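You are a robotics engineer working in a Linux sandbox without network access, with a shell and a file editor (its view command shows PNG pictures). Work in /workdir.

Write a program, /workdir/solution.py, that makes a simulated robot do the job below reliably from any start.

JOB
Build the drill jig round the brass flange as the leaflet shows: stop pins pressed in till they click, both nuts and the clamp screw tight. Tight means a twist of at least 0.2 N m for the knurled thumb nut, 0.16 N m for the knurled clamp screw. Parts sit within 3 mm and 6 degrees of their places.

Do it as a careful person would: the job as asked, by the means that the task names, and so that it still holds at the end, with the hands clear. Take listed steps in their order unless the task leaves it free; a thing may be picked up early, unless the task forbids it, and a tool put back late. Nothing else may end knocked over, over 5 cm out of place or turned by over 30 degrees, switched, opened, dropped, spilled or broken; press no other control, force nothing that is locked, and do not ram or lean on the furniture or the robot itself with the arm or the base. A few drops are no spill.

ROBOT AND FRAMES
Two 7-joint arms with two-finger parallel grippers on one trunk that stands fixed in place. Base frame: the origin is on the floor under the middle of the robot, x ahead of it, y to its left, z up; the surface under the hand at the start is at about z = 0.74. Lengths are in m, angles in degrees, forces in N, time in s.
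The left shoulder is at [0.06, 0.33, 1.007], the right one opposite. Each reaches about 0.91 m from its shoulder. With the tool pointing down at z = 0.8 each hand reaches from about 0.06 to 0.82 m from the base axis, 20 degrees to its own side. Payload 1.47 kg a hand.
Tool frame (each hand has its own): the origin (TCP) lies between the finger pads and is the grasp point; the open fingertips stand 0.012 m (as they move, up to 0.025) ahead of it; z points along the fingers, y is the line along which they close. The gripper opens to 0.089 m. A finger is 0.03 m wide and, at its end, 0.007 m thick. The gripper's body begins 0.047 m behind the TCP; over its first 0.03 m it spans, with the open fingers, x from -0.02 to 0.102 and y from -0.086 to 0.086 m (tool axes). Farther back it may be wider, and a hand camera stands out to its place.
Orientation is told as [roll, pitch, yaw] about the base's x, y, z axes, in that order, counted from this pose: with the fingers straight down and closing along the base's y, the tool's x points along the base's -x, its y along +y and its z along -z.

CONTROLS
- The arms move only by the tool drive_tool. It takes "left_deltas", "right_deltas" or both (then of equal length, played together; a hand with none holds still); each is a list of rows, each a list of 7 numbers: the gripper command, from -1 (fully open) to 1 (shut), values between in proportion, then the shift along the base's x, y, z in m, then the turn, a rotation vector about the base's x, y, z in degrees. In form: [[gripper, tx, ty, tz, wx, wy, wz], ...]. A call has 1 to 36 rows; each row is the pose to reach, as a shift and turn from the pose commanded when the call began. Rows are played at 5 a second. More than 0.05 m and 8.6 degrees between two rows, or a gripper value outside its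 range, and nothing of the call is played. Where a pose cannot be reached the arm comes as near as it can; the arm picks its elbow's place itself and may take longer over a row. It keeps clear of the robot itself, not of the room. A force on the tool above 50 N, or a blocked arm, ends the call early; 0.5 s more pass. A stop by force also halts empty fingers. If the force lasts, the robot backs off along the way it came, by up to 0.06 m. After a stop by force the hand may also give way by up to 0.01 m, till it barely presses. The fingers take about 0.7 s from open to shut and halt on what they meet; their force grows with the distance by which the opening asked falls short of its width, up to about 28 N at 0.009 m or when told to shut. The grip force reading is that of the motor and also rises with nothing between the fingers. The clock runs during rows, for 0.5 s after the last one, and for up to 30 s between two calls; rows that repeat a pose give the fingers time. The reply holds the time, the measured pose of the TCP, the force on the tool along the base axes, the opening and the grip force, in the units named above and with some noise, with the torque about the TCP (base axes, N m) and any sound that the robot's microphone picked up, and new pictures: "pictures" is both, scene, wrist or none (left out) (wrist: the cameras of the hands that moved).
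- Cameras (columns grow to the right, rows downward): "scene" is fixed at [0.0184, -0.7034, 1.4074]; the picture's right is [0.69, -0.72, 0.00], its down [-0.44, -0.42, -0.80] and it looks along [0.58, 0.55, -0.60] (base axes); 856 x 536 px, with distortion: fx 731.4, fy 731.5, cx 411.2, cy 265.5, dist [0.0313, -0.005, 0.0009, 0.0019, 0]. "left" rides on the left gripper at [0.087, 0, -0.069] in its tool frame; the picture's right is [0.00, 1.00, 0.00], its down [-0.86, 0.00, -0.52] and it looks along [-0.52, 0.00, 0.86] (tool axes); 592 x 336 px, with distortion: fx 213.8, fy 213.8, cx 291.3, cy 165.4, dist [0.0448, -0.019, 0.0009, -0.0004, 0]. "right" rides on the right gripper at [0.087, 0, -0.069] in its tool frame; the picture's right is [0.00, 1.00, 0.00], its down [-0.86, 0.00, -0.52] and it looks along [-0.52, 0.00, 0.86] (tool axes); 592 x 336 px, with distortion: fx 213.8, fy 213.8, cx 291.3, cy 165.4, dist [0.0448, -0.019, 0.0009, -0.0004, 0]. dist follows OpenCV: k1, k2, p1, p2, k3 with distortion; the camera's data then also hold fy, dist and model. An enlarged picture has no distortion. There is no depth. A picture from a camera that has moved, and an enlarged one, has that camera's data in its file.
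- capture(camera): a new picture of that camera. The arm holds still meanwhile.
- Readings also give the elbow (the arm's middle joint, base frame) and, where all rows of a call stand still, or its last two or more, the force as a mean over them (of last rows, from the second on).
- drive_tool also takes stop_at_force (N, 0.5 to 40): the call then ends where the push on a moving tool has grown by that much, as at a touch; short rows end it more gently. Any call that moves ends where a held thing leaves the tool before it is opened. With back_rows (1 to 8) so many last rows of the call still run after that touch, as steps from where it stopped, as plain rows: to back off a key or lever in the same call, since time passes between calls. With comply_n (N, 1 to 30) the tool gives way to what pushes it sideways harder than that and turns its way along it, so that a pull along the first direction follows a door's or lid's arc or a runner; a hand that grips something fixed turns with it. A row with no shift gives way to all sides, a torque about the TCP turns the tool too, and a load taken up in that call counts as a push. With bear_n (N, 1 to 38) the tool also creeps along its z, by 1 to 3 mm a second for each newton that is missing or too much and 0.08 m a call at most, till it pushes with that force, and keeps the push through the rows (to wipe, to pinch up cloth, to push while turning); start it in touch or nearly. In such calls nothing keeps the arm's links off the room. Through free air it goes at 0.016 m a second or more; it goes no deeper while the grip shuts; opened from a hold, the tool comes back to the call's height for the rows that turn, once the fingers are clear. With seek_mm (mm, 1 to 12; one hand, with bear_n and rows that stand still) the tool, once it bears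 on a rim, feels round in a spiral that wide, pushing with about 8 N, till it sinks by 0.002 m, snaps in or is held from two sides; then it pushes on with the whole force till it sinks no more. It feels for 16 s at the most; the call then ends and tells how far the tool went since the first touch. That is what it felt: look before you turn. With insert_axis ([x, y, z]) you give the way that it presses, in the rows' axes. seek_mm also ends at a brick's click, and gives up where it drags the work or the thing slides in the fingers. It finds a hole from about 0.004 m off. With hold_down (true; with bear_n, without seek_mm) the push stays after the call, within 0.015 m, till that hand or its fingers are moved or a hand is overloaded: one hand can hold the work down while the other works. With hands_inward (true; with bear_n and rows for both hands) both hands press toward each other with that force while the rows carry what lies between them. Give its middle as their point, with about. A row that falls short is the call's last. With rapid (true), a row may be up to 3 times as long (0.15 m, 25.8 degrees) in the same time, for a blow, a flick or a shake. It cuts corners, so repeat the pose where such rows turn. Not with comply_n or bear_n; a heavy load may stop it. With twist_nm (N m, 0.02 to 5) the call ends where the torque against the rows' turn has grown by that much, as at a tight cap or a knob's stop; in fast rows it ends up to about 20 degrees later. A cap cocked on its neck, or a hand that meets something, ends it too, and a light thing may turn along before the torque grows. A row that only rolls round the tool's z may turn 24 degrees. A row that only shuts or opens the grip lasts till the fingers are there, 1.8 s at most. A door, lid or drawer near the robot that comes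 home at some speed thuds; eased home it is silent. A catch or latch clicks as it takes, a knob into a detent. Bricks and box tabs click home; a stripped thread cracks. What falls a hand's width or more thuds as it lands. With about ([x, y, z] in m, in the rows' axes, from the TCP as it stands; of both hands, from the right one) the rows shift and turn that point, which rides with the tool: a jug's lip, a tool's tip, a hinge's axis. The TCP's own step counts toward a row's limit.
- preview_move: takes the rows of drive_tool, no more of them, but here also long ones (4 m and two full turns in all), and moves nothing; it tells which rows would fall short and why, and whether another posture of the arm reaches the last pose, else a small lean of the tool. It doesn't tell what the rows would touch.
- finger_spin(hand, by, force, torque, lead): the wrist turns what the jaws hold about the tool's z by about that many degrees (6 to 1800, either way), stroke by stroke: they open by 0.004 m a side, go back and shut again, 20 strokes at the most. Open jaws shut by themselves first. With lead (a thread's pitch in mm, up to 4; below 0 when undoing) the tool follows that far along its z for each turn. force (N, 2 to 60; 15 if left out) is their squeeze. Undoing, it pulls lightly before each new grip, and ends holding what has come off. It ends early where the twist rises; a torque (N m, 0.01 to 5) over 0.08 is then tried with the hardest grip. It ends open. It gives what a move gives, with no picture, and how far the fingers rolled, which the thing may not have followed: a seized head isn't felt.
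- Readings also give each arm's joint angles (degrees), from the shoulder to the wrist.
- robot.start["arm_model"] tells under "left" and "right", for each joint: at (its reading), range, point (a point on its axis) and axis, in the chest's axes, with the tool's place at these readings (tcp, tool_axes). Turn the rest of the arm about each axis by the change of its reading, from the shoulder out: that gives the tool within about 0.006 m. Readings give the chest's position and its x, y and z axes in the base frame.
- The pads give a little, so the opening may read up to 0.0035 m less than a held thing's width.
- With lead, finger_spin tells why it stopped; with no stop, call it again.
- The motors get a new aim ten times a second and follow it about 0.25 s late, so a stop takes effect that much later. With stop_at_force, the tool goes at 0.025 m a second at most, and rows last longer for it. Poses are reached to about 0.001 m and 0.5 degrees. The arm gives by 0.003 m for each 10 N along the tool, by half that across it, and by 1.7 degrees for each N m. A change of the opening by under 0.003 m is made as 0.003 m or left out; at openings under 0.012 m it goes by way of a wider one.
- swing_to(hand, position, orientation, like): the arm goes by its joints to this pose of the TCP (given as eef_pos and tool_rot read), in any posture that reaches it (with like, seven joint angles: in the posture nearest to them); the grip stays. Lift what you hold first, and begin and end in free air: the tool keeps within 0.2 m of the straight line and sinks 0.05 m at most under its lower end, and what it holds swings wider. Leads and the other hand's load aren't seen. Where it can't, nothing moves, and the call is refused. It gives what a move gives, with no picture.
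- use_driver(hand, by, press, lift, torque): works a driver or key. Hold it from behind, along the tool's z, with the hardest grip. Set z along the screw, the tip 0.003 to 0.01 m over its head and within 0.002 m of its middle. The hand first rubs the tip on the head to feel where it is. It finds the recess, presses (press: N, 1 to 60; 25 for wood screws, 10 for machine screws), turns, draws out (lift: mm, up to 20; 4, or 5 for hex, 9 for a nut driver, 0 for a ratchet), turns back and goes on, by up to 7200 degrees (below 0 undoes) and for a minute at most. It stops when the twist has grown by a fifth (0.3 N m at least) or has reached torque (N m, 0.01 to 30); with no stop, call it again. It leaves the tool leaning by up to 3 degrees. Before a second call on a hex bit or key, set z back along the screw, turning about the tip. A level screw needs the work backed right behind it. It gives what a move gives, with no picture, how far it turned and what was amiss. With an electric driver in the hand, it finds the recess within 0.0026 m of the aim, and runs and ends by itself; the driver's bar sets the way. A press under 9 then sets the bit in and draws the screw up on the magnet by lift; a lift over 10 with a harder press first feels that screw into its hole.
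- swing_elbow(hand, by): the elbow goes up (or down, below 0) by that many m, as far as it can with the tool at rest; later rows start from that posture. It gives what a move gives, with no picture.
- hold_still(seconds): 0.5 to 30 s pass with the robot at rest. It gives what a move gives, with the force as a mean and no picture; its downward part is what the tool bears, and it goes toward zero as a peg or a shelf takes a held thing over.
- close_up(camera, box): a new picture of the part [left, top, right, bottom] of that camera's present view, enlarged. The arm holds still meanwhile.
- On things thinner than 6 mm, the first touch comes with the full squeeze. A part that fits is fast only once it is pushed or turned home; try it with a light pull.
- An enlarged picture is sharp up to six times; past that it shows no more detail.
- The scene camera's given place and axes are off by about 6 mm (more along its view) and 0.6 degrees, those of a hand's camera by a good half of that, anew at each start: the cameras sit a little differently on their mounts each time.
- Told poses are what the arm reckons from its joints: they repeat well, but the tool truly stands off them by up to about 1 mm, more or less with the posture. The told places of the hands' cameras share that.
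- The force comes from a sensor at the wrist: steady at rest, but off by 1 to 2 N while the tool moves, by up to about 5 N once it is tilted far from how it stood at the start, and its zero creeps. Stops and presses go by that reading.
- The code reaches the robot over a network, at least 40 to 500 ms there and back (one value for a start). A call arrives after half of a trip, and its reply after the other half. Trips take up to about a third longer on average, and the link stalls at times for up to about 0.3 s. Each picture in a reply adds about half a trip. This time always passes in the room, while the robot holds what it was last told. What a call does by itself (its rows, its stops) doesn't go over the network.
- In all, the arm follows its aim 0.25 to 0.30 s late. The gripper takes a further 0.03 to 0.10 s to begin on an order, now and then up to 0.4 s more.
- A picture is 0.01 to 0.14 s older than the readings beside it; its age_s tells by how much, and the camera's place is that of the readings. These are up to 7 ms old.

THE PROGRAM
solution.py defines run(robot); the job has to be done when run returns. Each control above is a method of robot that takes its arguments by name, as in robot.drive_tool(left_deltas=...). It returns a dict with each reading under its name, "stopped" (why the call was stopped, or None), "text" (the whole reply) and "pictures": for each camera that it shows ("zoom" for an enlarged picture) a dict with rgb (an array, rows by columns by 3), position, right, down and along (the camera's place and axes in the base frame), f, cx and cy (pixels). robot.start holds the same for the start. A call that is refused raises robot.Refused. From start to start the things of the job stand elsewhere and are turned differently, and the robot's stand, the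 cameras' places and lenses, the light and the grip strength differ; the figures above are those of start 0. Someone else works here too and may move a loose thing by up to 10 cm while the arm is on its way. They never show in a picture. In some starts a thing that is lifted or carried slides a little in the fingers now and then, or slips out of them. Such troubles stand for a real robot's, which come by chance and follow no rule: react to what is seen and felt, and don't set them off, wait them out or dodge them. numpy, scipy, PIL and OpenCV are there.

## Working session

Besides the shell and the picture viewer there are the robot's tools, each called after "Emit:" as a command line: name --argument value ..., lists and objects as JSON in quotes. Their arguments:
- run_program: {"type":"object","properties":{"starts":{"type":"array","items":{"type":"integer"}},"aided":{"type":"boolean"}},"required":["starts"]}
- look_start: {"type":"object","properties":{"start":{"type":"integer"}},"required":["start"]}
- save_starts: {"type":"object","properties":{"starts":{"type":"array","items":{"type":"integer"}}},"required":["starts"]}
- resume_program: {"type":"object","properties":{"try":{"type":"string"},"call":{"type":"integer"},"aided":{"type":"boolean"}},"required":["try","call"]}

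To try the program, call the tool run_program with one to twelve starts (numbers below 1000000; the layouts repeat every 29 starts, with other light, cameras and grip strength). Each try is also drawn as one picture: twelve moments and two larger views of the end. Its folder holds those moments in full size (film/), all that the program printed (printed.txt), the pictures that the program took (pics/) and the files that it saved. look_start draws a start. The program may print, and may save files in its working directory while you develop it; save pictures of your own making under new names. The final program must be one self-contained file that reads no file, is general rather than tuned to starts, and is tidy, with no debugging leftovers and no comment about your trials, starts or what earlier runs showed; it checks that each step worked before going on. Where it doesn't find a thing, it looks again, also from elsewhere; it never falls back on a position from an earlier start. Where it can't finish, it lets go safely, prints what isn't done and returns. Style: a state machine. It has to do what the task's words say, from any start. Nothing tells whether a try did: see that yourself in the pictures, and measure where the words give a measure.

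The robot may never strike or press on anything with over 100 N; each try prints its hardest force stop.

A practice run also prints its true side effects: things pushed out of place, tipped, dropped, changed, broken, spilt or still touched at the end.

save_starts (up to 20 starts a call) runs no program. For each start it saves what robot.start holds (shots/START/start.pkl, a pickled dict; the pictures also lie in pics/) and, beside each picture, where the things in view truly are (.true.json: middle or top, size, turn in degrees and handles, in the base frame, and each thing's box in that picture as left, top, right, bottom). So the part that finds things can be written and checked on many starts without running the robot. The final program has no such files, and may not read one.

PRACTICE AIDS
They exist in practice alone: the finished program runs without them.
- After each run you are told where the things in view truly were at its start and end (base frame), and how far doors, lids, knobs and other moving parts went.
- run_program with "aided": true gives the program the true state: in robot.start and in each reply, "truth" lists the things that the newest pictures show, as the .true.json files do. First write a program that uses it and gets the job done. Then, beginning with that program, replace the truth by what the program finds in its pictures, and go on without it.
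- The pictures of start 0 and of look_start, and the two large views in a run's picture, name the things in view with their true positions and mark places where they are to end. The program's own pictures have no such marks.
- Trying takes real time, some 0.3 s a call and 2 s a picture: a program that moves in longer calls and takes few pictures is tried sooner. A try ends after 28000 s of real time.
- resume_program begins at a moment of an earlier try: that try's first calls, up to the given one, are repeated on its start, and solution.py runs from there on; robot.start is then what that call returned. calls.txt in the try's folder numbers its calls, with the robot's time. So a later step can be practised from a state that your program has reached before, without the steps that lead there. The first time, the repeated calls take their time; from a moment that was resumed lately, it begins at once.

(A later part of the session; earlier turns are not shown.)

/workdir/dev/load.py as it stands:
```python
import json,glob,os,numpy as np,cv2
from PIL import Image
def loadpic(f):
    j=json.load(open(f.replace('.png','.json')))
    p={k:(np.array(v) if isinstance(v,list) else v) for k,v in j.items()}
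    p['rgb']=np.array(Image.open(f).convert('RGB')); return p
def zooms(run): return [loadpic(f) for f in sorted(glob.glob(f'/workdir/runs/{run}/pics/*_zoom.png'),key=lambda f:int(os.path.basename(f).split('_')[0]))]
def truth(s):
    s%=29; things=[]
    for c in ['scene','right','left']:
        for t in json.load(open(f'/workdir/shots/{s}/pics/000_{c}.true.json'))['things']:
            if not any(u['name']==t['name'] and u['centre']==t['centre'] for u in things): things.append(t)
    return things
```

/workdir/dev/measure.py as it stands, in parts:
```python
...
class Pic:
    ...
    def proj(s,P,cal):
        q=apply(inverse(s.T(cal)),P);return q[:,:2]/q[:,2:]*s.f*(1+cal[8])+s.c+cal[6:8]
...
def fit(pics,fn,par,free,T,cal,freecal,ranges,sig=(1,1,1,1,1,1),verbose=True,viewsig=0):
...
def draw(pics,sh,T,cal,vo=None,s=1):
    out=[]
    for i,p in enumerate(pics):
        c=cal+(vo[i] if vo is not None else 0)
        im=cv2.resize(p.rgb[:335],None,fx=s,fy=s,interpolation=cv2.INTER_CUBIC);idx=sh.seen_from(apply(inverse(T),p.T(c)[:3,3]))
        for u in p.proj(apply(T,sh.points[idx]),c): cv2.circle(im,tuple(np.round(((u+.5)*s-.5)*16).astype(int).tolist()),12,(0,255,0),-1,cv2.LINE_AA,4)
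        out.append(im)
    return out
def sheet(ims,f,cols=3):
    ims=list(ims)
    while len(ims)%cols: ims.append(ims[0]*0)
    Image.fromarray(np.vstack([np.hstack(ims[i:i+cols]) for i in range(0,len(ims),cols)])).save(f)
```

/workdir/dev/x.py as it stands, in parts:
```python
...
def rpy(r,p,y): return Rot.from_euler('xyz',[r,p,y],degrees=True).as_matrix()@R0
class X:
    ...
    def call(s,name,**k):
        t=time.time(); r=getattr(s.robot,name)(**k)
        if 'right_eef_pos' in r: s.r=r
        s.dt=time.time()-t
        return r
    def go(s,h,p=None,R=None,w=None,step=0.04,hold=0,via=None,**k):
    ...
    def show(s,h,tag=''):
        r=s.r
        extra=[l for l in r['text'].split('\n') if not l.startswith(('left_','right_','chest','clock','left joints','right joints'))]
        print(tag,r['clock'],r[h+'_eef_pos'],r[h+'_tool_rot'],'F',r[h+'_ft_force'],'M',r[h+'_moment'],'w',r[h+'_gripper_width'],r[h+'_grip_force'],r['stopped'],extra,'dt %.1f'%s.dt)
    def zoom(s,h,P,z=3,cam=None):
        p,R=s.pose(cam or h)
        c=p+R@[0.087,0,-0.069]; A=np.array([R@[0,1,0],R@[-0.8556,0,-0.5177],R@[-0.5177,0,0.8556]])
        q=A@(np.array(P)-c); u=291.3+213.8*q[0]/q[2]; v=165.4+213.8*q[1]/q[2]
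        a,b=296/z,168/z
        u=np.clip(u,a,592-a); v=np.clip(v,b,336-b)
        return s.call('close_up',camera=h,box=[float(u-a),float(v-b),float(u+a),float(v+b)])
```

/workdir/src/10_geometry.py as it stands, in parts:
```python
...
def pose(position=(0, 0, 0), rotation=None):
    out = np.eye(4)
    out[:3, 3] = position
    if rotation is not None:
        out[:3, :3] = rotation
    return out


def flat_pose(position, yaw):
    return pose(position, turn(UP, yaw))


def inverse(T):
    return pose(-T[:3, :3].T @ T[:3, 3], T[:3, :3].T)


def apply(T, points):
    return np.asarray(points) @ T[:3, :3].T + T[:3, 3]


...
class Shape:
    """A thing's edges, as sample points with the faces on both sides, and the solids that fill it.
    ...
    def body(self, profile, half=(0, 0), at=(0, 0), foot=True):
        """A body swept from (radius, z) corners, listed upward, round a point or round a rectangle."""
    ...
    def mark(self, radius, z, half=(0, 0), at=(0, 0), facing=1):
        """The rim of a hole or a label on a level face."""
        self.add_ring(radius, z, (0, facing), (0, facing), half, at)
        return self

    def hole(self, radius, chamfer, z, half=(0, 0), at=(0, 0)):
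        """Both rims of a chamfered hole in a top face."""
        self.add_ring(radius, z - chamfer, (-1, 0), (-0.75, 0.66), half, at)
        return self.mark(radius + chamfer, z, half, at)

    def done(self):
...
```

View /workdir/tmp/a.png

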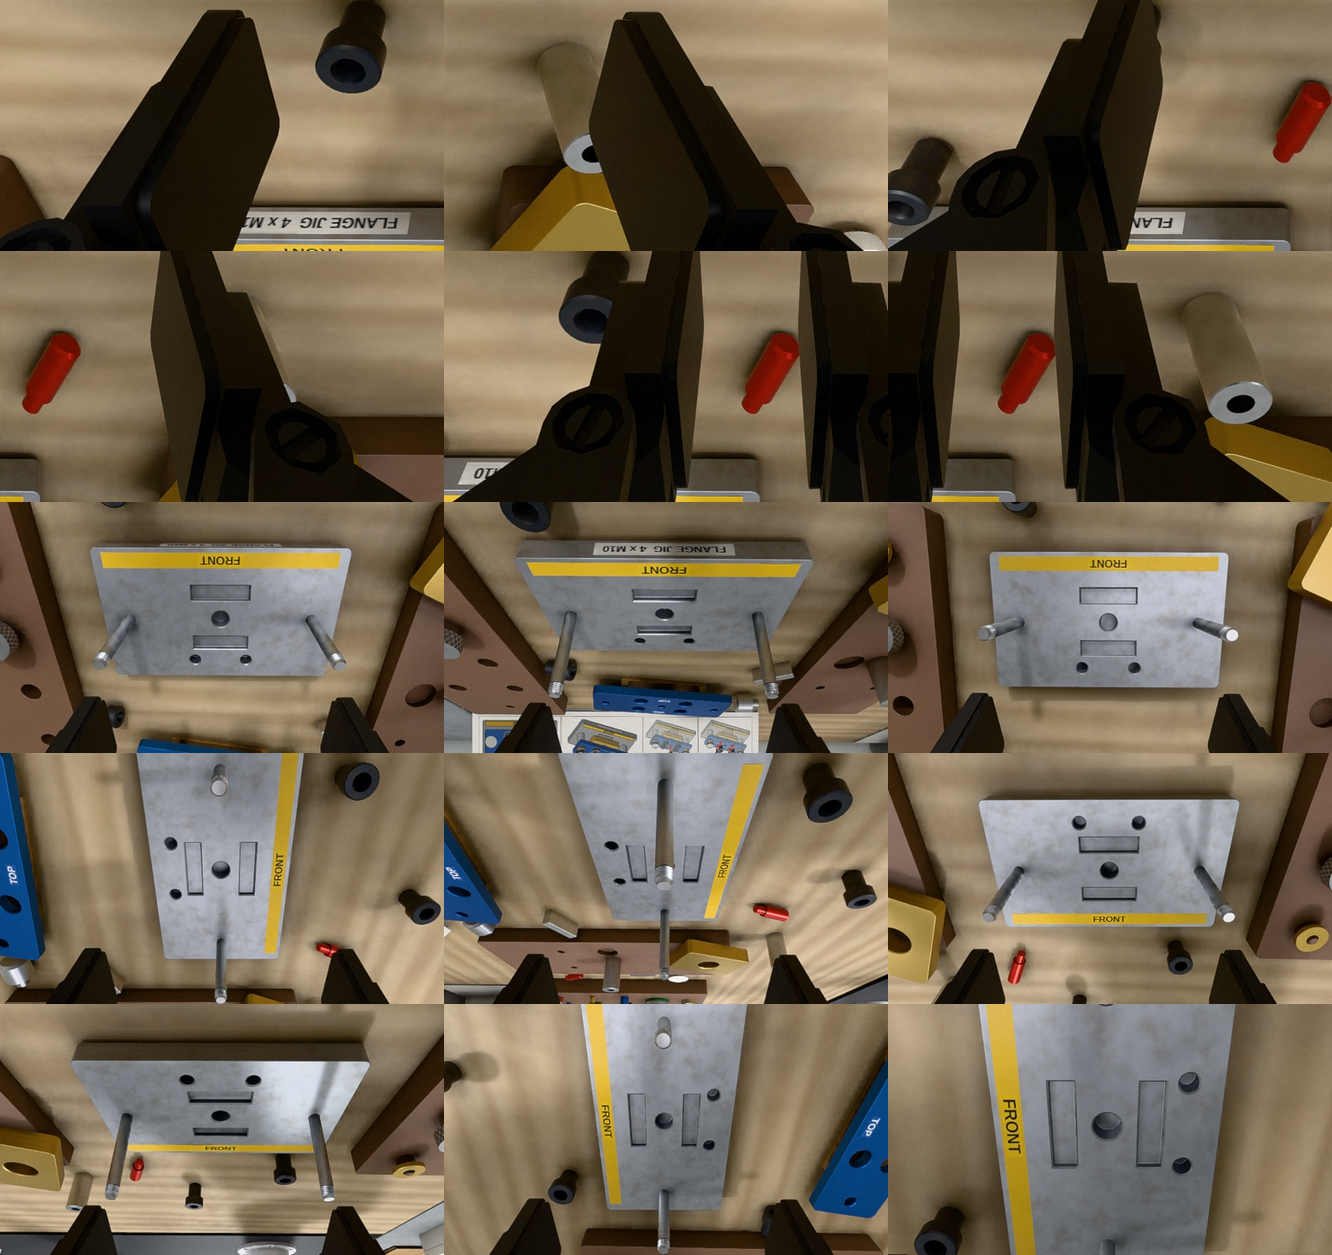

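```bash
cd /workdir; cat > dev/m_cal.py <<'E'
from measure import *
def base(p):
    s=Shape(2.0371).body([(p['cr'],p['z0']),(p['cr'],p['H']-p['c']),(p['cr']-p['c'],p['H'])],(p['a']-p['cr'],p['b']-p['cr']))
    s.mark(0,p['H']+p['lz'],(p['sa'],p['sb']),(0,p['sy'])).hole(p['hr'],p['ch'],p['H'])
    for k in(-1,1):
        s.hole(0,p['ch'],p['H'],(p['la'],p['lb']),(0,k*p['ly'])).hole(p['pr'],p['ch'],p['H'],at=(k*p['px'],p['py']))
        s.body([(p['r'],p['H']),(p['r'],p['tz'])],at=(k*p['x'],0),foot=False).mark(p['tr'],p['top'],at=(k*p['x'],0))
    return s.done()
par=dict(cr=4.5,H=17,z0=0,c=0.4,ch=0.8,a=85,b=50,lz=0.3,sa=78,sb=4.85,sy=-42,hr=6.3,la=20.5,lb=5.5,ly=19.55,pr=4.15,px=20,py=34.9,r=4,tz=72,x=66,tr=3,top=79.5)
if __name__=='__main__':
  np.set_printoptions(precision=2,suppress=True,linewidth=150)
  for s in(0,10,11):
    Z=[Pic(p) for p in zooms(f'009_start{s}')[6:17]]
    b=[t for t in truth(s) if t['name']=='jig base'][0];print(s,b)
    T=flat_pose([*b['centre'][:2],0.74],b.get('turn',b.get('yaw',0)));cal=np.zeros(9)
    _,T,cal,vo=fit(Z[:8],base,par,[],T,cal,range(6),[14,10,8,5,4,3,2],sig=(1,1,1,.001,.001,1))
    print(cal[:3]*1000,np.degrees(cal[3:6]),cal[6:]*[1,1,1000])
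    p2,T,cal,vo=fit(Z[:8],base,par,['z0','top'],T,cal,range(6),[2,2],sig=(1,1,1,1,1,1),viewsig=0.0005)
    print(cal[:3]*1000,np.degrees(cal[3:6]),cal[6:]*[1,1,1000]);print((vo[:,:3]*1000).T)
    p2,T,cal,vo=fit(Z,base,par,['z0','top'],T,cal,range(9),[2,2],sig=(1,1,1,1,1,1),viewsig=0.0005)
    print(cal[:3]*1000,np.degrees(cal[3:6]),cal[6:]*[1,1,1000]);print((vo[:,:3]*1000).T)
    np.save(f'/workdir/tmp/cal_009_{s}.npy',cal)
E
cd dev; time python m_cal.py
```

```text
0 {'name': 'jig base', 'centre': [0.545, -0.233, 0.78], 'size': [0.17, 0.1, 0.08], 'yaw': -90.0, 'tilt': 0, 'foot_top_z': [0.74, 0.82], 'box': [367, 281, 514, 404]}
{} mid [ 0.55 -0.23  0.78] axis [-0.  0.  1.] yaw -89.8 med 0.33
[ 0.83  3.86 -7.1 ] [ 0.36 -0.07 -0.29] [0. 0. 0.]
{'z0': -0.74, 'top': 79.15} mid [ 0.55 -0.23  0.78] axis [-0.  0.  1.] yaw -89.9 med 0.25
[ 0.92  3.74 -7.24] [ 0.33 -0.12 -0.19] [0. 0. 0.]
[[-0.17  0.08 -0.03  0.34  0.02  0.   -0.27  0.06]
 [-0.14 -0.12 -0.07  0.06  0.06  0.    0.41 -0.07]
 [ 0.2   0.14  0.17 -0.07 -0.11 -0.35 -0.34  0.25]]
{'z0': -0.77, 'top': 79.15} mid [ 0.55 -0.23  0.78] axis [-0.  0.  1.] yaw -89.89 med 0.24
[ 0.84  3.71 -7.49] [ 0.4  -0.18 -0.21] [-0.59 -0.41  1.67]
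[[-0.19  0.05 -0.06  0.34  0.03  0.02 -0.25 -0.    0.04  0.06  0.01]
 [-0.16 -0.17 -0.06  0.07  0.01  0.04  0.38 -0.03  0.06  0.12 -0.2 ]
 [ 0.26  0.16  0.22 -0.02 -0.12 -0.28 -0.29  0.27 -0.1  -0.38  0.12]]
10 {'name': 'jig base', 'centre': [0.545, -0.183, 0.78], 'size': [0.17, 0.1, 0.08], 'yaw': -90.0, 'tilt': 0, 'foot_top_z': [0.74, 0.82], 'box': [408, 222, 509, 342]}
{} mid [ 0.54 -0.18  0.78] axis [0. 0. 1.] yaw -90.05 med 0.35
[-0.96  1.81  1.88] [-0.06 -0.22 -0.32] [0. 0. 0.]
{'z0': -1.05, 'top': 79.08} mid [ 0.54 -0.18  0.78] axis [0. 0. 1.] yaw -90.01 med 0.26
[-1.19  2.06  1.42] [-0.06 -0.15 -0.36] [0. 0. 0.]
[[-0.12  0.01  0.19 -0.2   0.15 -0.14  0.03  0.06]
 [ 0.1   0.13 -0.29  0.25 -0.12  0.1  -0.14 -0.03]
 [-0.02 -0.01  0.07 -0.07 -0.19 -0.11  0.04  0.34]]
{'z0': -1.02, 'top': 79.11} mid [ 0.54 -0.18  0.78] axis [0. 0. 1.] yaw -90.01 med 0.26
[-1.3   2.04  0.86] [-0.08 -0.12 -0.36] [0.02 0.19 3.45]
[[-0.12  0.01  0.18 -0.19  0.17 -0.11  0.06  0.1  -0.06 -0.14  0.09]
 [ 0.13  0.11 -0.23  0.28 -0.14  0.11 -0.17  0.01 -0.03 -0.08  0.01]
 [-0.01 -0.01  0.05 -0.07 -0.2  -0.14  0.02  0.29  0.03 -0.51  0.35]]
11 {'name': 'jig base', 'centre': [0.545, -0.233, 0.78], 'size': [0.17, 0.1, 0.08], 'yaw': -90.0, 'tilt': 0, 'foot_top_z': [0.74, 0.82], 'box': [370, 260, 500, 342]}
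{} mid [ 0.55 -0.23  0.78] axis [-0.  0.  1.] yaw -89.99 med 0.33
[ 1.28 -0.35 -3.39] [0.21 0.16 0.3 ] [0. 0. 0.]
{'z0': -0.65, 'top': 79.14} mid [ 0.55 -0.23  0.78] axis [-0.  0.  1.] yaw -90.02 med 0.25
[ 1.4  -0.62 -3.4 ] [0.14 0.12 0.32] [0. 0. 0.]
[[ 0.07 -0.06 -0.06  0.14 -0.07  0.04  0.04 -0.1 ]
 [ 0.08 -0.18 -0.09  0.11  0.38 -0.01  0.01 -0.27]
 [-0.    0.12 -0.01  0.   -0.17 -0.09 -0.14  0.39]]
{'z0': -0.7, 'top': 79.15} mid [ 0.55 -0.23  0.78] axis [-0.  0.  1.] yaw -90.01 med 0.25
[ 1.32 -0.73 -3.7 ] [0.17 0.08 0.31] [-0.47 -0.21  2.16]
[[ 0.05 -0.08 -0.08  0.15 -0.06  0.14  0.13 -0.08 -0.05 -0.06 -0.05]
 [ 0.16 -0.13  0.02  0.16  0.41  0.06  0.04 -0.13 -0.16 -0.13 -0.22]
 [ 0.    0.11 -0.03 -0.04 -0.23 -0.12 -0.2   0.39  0.09 -0.24  0.34]]
real	0m23.077s
user	0m37.185s
sys	0m0.513s
```

```bash
cd /workdir
cat > dev/m_fing.py <<'E'
from measure import *
np.set_printoptions(precision=2,suppress=True,linewidth=150)
MOUNT=pose([0.08642,0.00057,-0.0689],np.array([[0,1,0],[-0.85598,0,-0.51702],[-0.51702,0,0.85598]]).T)
def tip(w):
    s=(0.035465-(0.0889-w)/2)/0.055;return 0.012+0.055*np.sqrt(1-s*s)-0.042039
# shape frame: z outward from pad face, y toward the finger's root, x across
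def finger(p):
    s=Shape(1.0371).body([(p['r'],p['z0']),(p['r'],p['t'])],(p['a']-p['r'],p['b']-p['r']),(0,p['b']+p['y0']))
    s.body([(0,p['t']),(0,p['T'])],(p['ra'],p['rb']),(0,p['ry']+p['rb']),foot=False)
    return s.done()
par=dict(r=4,z0=0,t=6,a=16,b=19.5,y0=0,T=12,ra=7.5,rb=15,ry=9)
def fpose(tool,w,side): return tool@pose([0,side*w/2,tip(w)],np.array([[side,0,0],[0,0,-1],[0,side,0]]).T)
ims=[]
for s in(0,):
    cal=np.load(f'/workdir/tmp/cal_009_{s}.npy')
    Z=[Pic(p) for p in zooms(f'009_start{s}')[:6]]
    for k,(w,side) in enumerate([(0.0889,-1),(0.0889,1),(0.05,-1),(0.05,1),(0.0202,-1),(0.0202,1)]):
        tool=Z[k].told@inverse(MOUNT)
        Z[k].rgb=(255*(Z[k].rgb/255.)**0.45).astype(np.uint8)
        ims+=draw([Z[k]],finger(par),fpose(tool,w,side),cal,s=1.5)
sheet([ims[i] for i in(0,1,2,4)],'/workdir/tmp/a.png',2)
E
cd dev; python m_fing.py
```

```text
(no output)
```

View /workdir/tmp/a.png

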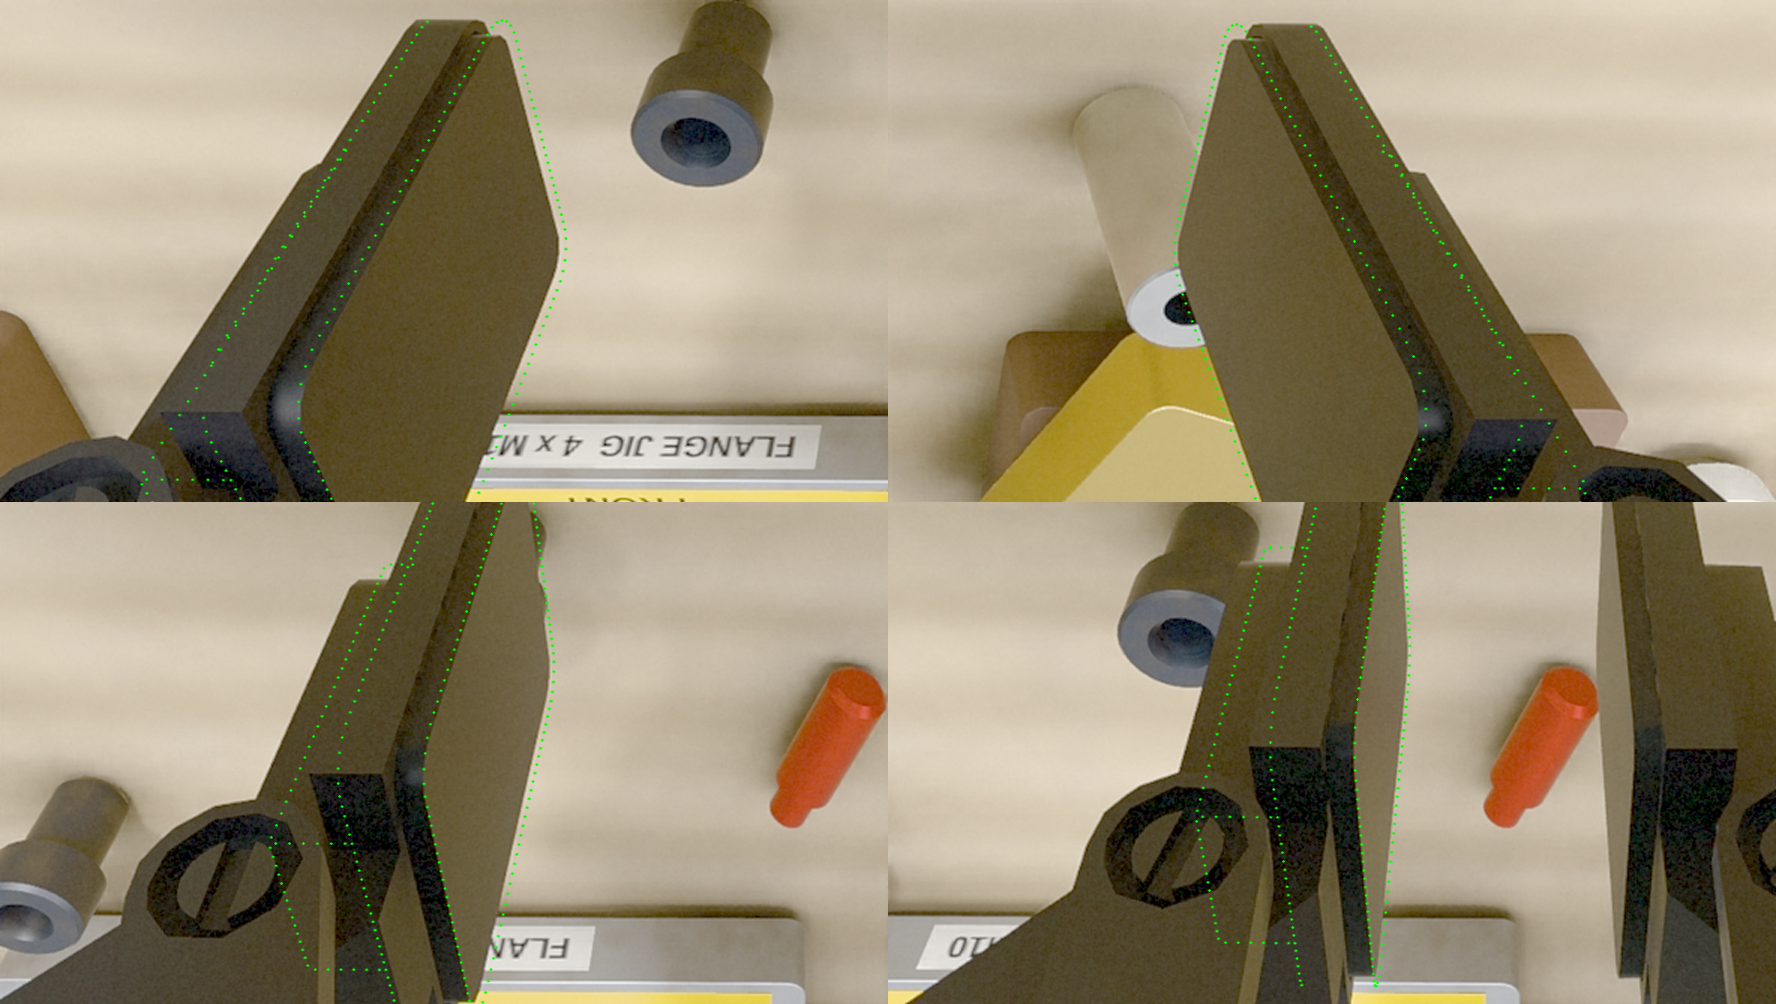

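```bash
cd /workdir; cat > dev/m_fing2.py <<'E'
from measure import *
np.set_printoptions(precision=2,suppress=True,linewidth=150)
MOUNT=pose([0.08642,0.00057,-0.0689],np.array([[0,1,0],[-0.85598,0,-0.51702],[-0.51702,0,0.85598]]).T)
def tip(w):
    s=(0.035465-(0.0889-w)/2)/0.055;return 0.012+0.055*np.sqrt(1-s*s)-0.042039
def finger(p):
    s=Shape(1.0371).body([(p['r'],p['z0']),(p['r'],p['z0']+2.6)],(p['a']-p['r'],19-p['r']),(0,19+p['y0']))
    s.body([(p['R'],p['t']),(p['R'],p['T'])],(p['A']-p['R'],20-p['R']),(0,20+p['y1']))
    s.body([(0,p['T']),(0,p['T2'])],(p['ra'],15),(0,p['ry']+15),foot=False)
    s.done()
    keep=s.points[:,1]<0.02
    return s
par=dict(r=4,z0=0,a=15,y0=1,R=4,t=2,T=6.3,A=16,y1=0,T2=12,ra=7.5,ry=10)
def fpose(tool,w,side): return tool@pose([0,side*w/2,tip(w)],np.array([[side,0,0],[0,0,-1],[0,side,0]]).T)
ims=[]
for s in(0,10,11):
    cal=np.load(f'/workdir/tmp/cal_009_{s}.npy')
    Z=[Pic(p) for p in zooms(f'009_start{s}')[:6]];P=[]
    W=[float(l.split(' w ')[1].split()[0]) for l in open(f'/workdir/runs/009_start{s}/log.txt')][:3]
    for k,(w,side) in enumerate([(w,sd) for w in W for sd in(-1,1)]):
        tool=Z[k].told@inverse(MOUNT)
        Z[k].told=inverse(fpose(tool,w,side))@Z[k].told
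    p2,T,c,vo=fit(Z,finger,par,list(par),np.eye(4),cal,[],[6,4,3,3],sig=[1e-4]*6)
    p2,T,c,vo=fit(Z,finger,p2,[],np.eye(4),cal,[],[3,3],sig=[1e-4]*6,viewsig=0.003);print((vo[:,:3]*1000).T)
    for z in Z: z.rgb=(255*(z.rgb/255.)**0.45).astype(np.uint8)
    if s==10: ims+=draw(Z[:2],finger(p2),T,cal,s=1.3)
sheet(ims,'/workdir/tmp/a.png',2)
E
cd dev; python m_fing2.py
```

```text
{'r': 3.7, 'z0': 0.06, 'a': 14.7, 'y0': 0.92, 'R': 4.08, 't': 1.8, 'T': 6.75, 'A': 16.31, 'y1': -0.07, 'T2': 12.96, 'ra': 5.58, 'ry': 8.63} mid [-0.    0.02  0.01] axis [-0.  0.  1.] yaw 0.0 med 0.58
{} mid [0.   0.02 0.01] axis [0. 0. 1.] yaw -0.0 med 0.22
[[ 0.17  0.16  0.1   0.3   0.03  0.32]
 [-0.13 -0.15  0.34 -0.09  0.31 -0.17]
 [ 0.22  0.17 -0.05  0.58  0.15  0.05]]
{'r': 3.87, 'z0': -0.03, 'a': 14.93, 'y0': 1.69, 'R': 5.81, 't': 1.87, 'T': 6.79, 'A': 16.38, 'y1': -0.58, 'T2': 12.16, 'ra': 7.01, 'ry': 9.51} mid [0.   0.02 0.01] axis [-0.  0.  1.] yaw 0.0 med 0.39
{} mid [-0.    0.02  0.01] axis [0. 0. 1.] yaw 0.0 med 0.24
[[ 0.61 -0.75  0.11 -0.14 -0.08 -0.03]
 [-0.24 -0.34 -0.04 -0.15  0.13 -0.03]
 [-1.42 -1.4  -0.51 -0.34  0.27 -0.23]]
{'r': 3.52, 'z0': 0.05, 'a': 14.76, 'y0': 0.68, 'R': 4.23, 't': 1.94, 'T': 6.92, 'A': 16.18, 'y1': -0.44, 'T2': 12.38, 'ra': 6.45, 'ry': 9.43} mid [0.   0.02 0.01] axis [-0.  0.  1.] yaw 0.0 med 0.35
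{} mid [-0.    0.02  0.01] axis [0. 0. 1.] yaw -0.0 med 0.19
[[ 0.13 -0.28 -0.06 -0.02  0.   -0.12]
 [-0.11 -0.14  0.   -0.06  0.29 -0.25]
 [-0.21 -0.48  0.07 -0.18 -0.39 -1.29]]
```

View /workdir/tmp/a.png

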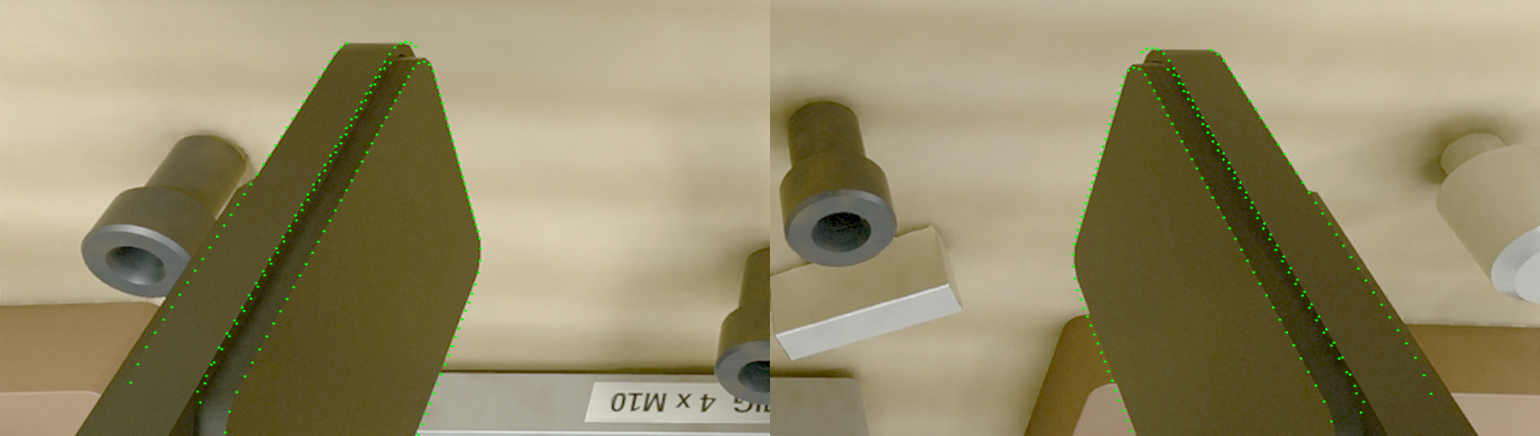

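```bash
cd /workdir; cat > dev/m_hand.py <<'E'
from measure import *
from x import rpy
Z=[Pic(p) for p in zooms('009_start10')[17:20]]
L=[l for l in open('/workdir/runs/009_start10/log.txt')][-3:]
ims=[]
import re
for z,l,ax in zip(Z,L,(1,1,0)):
    a=re.findall(r'\[([^\]]*)\]',l);p=eval(a[0]);R=rpy(*eval(a[1]));tool=pose(p,R)
    s=5.0 if ax else 4.0
    U=np.arange(-85,85,1/s) if ax else np.arange(-60,115,1/s);V=np.arange(-75,35,1/s) if ax else np.arange(-105,32.5,1/s)
    uu,vv=np.meshgrid(U,V);P=np.zeros(uu.shape+(3,));P[...,ax]=uu/1000;P[...,2]=vv/1000
    uv=z.proj(apply(tool,P.reshape(-1,3)),np.zeros(9)).reshape(uu.shape+(2,)).astype(np.float32)
    im=cv2.remap((255*(z.rgb/255.)**0.5).astype(np.uint8),uv,None,cv2.INTER_CUBIC)
    for u in range(-200,200,10):
        x=int((u-U[0])*s);cv2.line(im,(x,0),(x,im.shape[0]),(0,200,0) if u%50 else (255,0,0),1)
        y=int((u-V[0])*s);cv2.line(im,(0,y),(im.shape[1],y),(0,200,0) if u%50 else (255,0,0),1)
    ims.append(im);print(im.shape,apply(inverse(tool),z.told[:3,3]))
Image.fromarray(np.hstack([ims[0][:,:460],ims[1][:,130:560],ims[2]])).save('/workdir/tmp/a.png')
E
cd dev; python m_hand.py
```

```text
(550, 850, 3) [ 0.30129489 -0.00190922 -0.01841938]
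(550, 850, 3) [ 0.30129489 -0.00190922 -0.01841938]
(550, 700, 3) [ 0.00088296 -0.3012279  -0.02075481]
```

View /workdir/tmp/a.png

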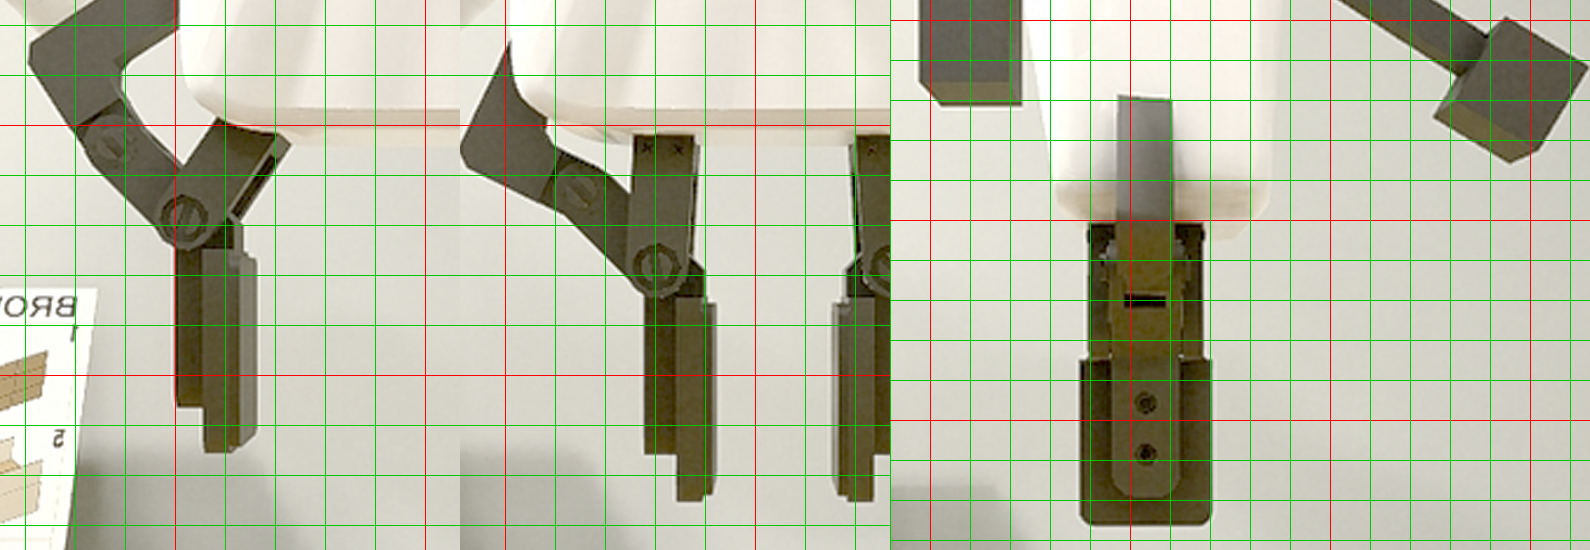

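```bash
cd /workdir
cat dev/survey0.py; cat > solution.py <<'E'
import sys; sys.path.insert(0,'/workdir/dev')
from x import *
def run(robot):
    sys.stdout=open('log.txt','w',buffering=1)
    x=X(robot)
    def tiles(h):
        for v in(0,108):
            for u in(98,292): x.call('close_up',camera=h,box=[u,v,u+197,v+112])
    x.go('right',[0.42,-0.45,1.05],rpy(0,0,0),hold=1);tiles('right')
    x.go('right',[0.69,-0.45,1.05],rpy(0,0,0),hold=1);tiles('right')
    x.go('left',[0.67,0.10,1.05],rpy(0,0,0),hold=1);tiles('left')
    x.go('left',[0.42,0.10,1.05],rpy(0,0,0),hold=1);tiles('left')
    x.go('left',[0.3,0.3,1.05])
    x.go('right',[0.68,-0.18,1.05],rpy(0,0,0),hold=1);tiles('right')
    x.go('right',[0.42,-0.18,1.05],rpy(0,0,0),hold=1);tiles('right')
    tr=robot.start['truth']
    b=[t for t in tr if t['name']=='jig base'][0]
    B=np.array([*b['centre'][:2],0.758])
    for yaw in(15,105,195,285):
        x.go('right',B+[0,0,0.125],rpy(0,0,yaw),hold=2); x.show('right')
        x.zoom('right',B+[0,0,0.01],1.6)
    x.go('right',[0.3,-0.42,1.0],rpy(0,0,150))
    d=B[:2]-[0.06,0.33];az=np.degrees(np.arctan2(d[1],d[0]));D=np.linalg.norm(d);P=np.array([*(B[:2]-d/D*max(0.12,D-0.66)),0.93])
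    for yaw in(az+35,az-45):
        x.go('left',P,rpy(0,0,yaw),hold=2); x.show('left')
        x.zoom('left',B+[0,0,0.01],2.4)
    for box in([100,150,297,262],[285,150,482,262]): x.call('close_up',camera='left',box=box)
    x.show('left');print(robot.preview_move(left_deltas=[[-1,0,0,-0.05,0,0,0],[-1,0.3,0,-0.05,0,0,0],[-1,0,0,0,0,0,170],[-1,0,0,0,0,0,0]]))
E
```

```text
import sys; sys.path.insert(0,'/workdir/dev')
from x import *
def run(robot):
    t0=time.time()
    x=X(robot)
    def both(pl,pr):
        rows={}
        ds={h:np.array(p)-x.pose(h)[0] for h,p in(('left',pl),('right',pr))}
        n=int(np.ceil(max(np.linalg.norm(d) for d in ds.values())/0.048))
        x.call('drive_tool',pictures='none',**{h+'_deltas':[[-1.0,*map(float,d*i/n),0,0,0] for i in range(1,n+1)]+[[-1.0,*map(float,d),0,0,0]] for h,d in ds.items()})
        x.show('right');x.show('left')
    def tiles(h):
        for v in(0,108):
            for u in(98,292):
                x.call('close_up',camera=h,box=[u,v,u+197,v+112])
    both([0.42,0.10,1.05],[0.42,-0.45,1.05]);tiles('left');tiles('right')
    both([0.70,0.10,1.05],[0.70,-0.45,1.05]);tiles('left');tiles('right')
    both([0.45,0.30,1.05],[0.69,-0.18,1.05]);tiles('right')
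    both([0.35,0.30,1.05],[0.42,-0.18,1.05]);tiles('right')
    print('real',time.time()-t0,t0)
```

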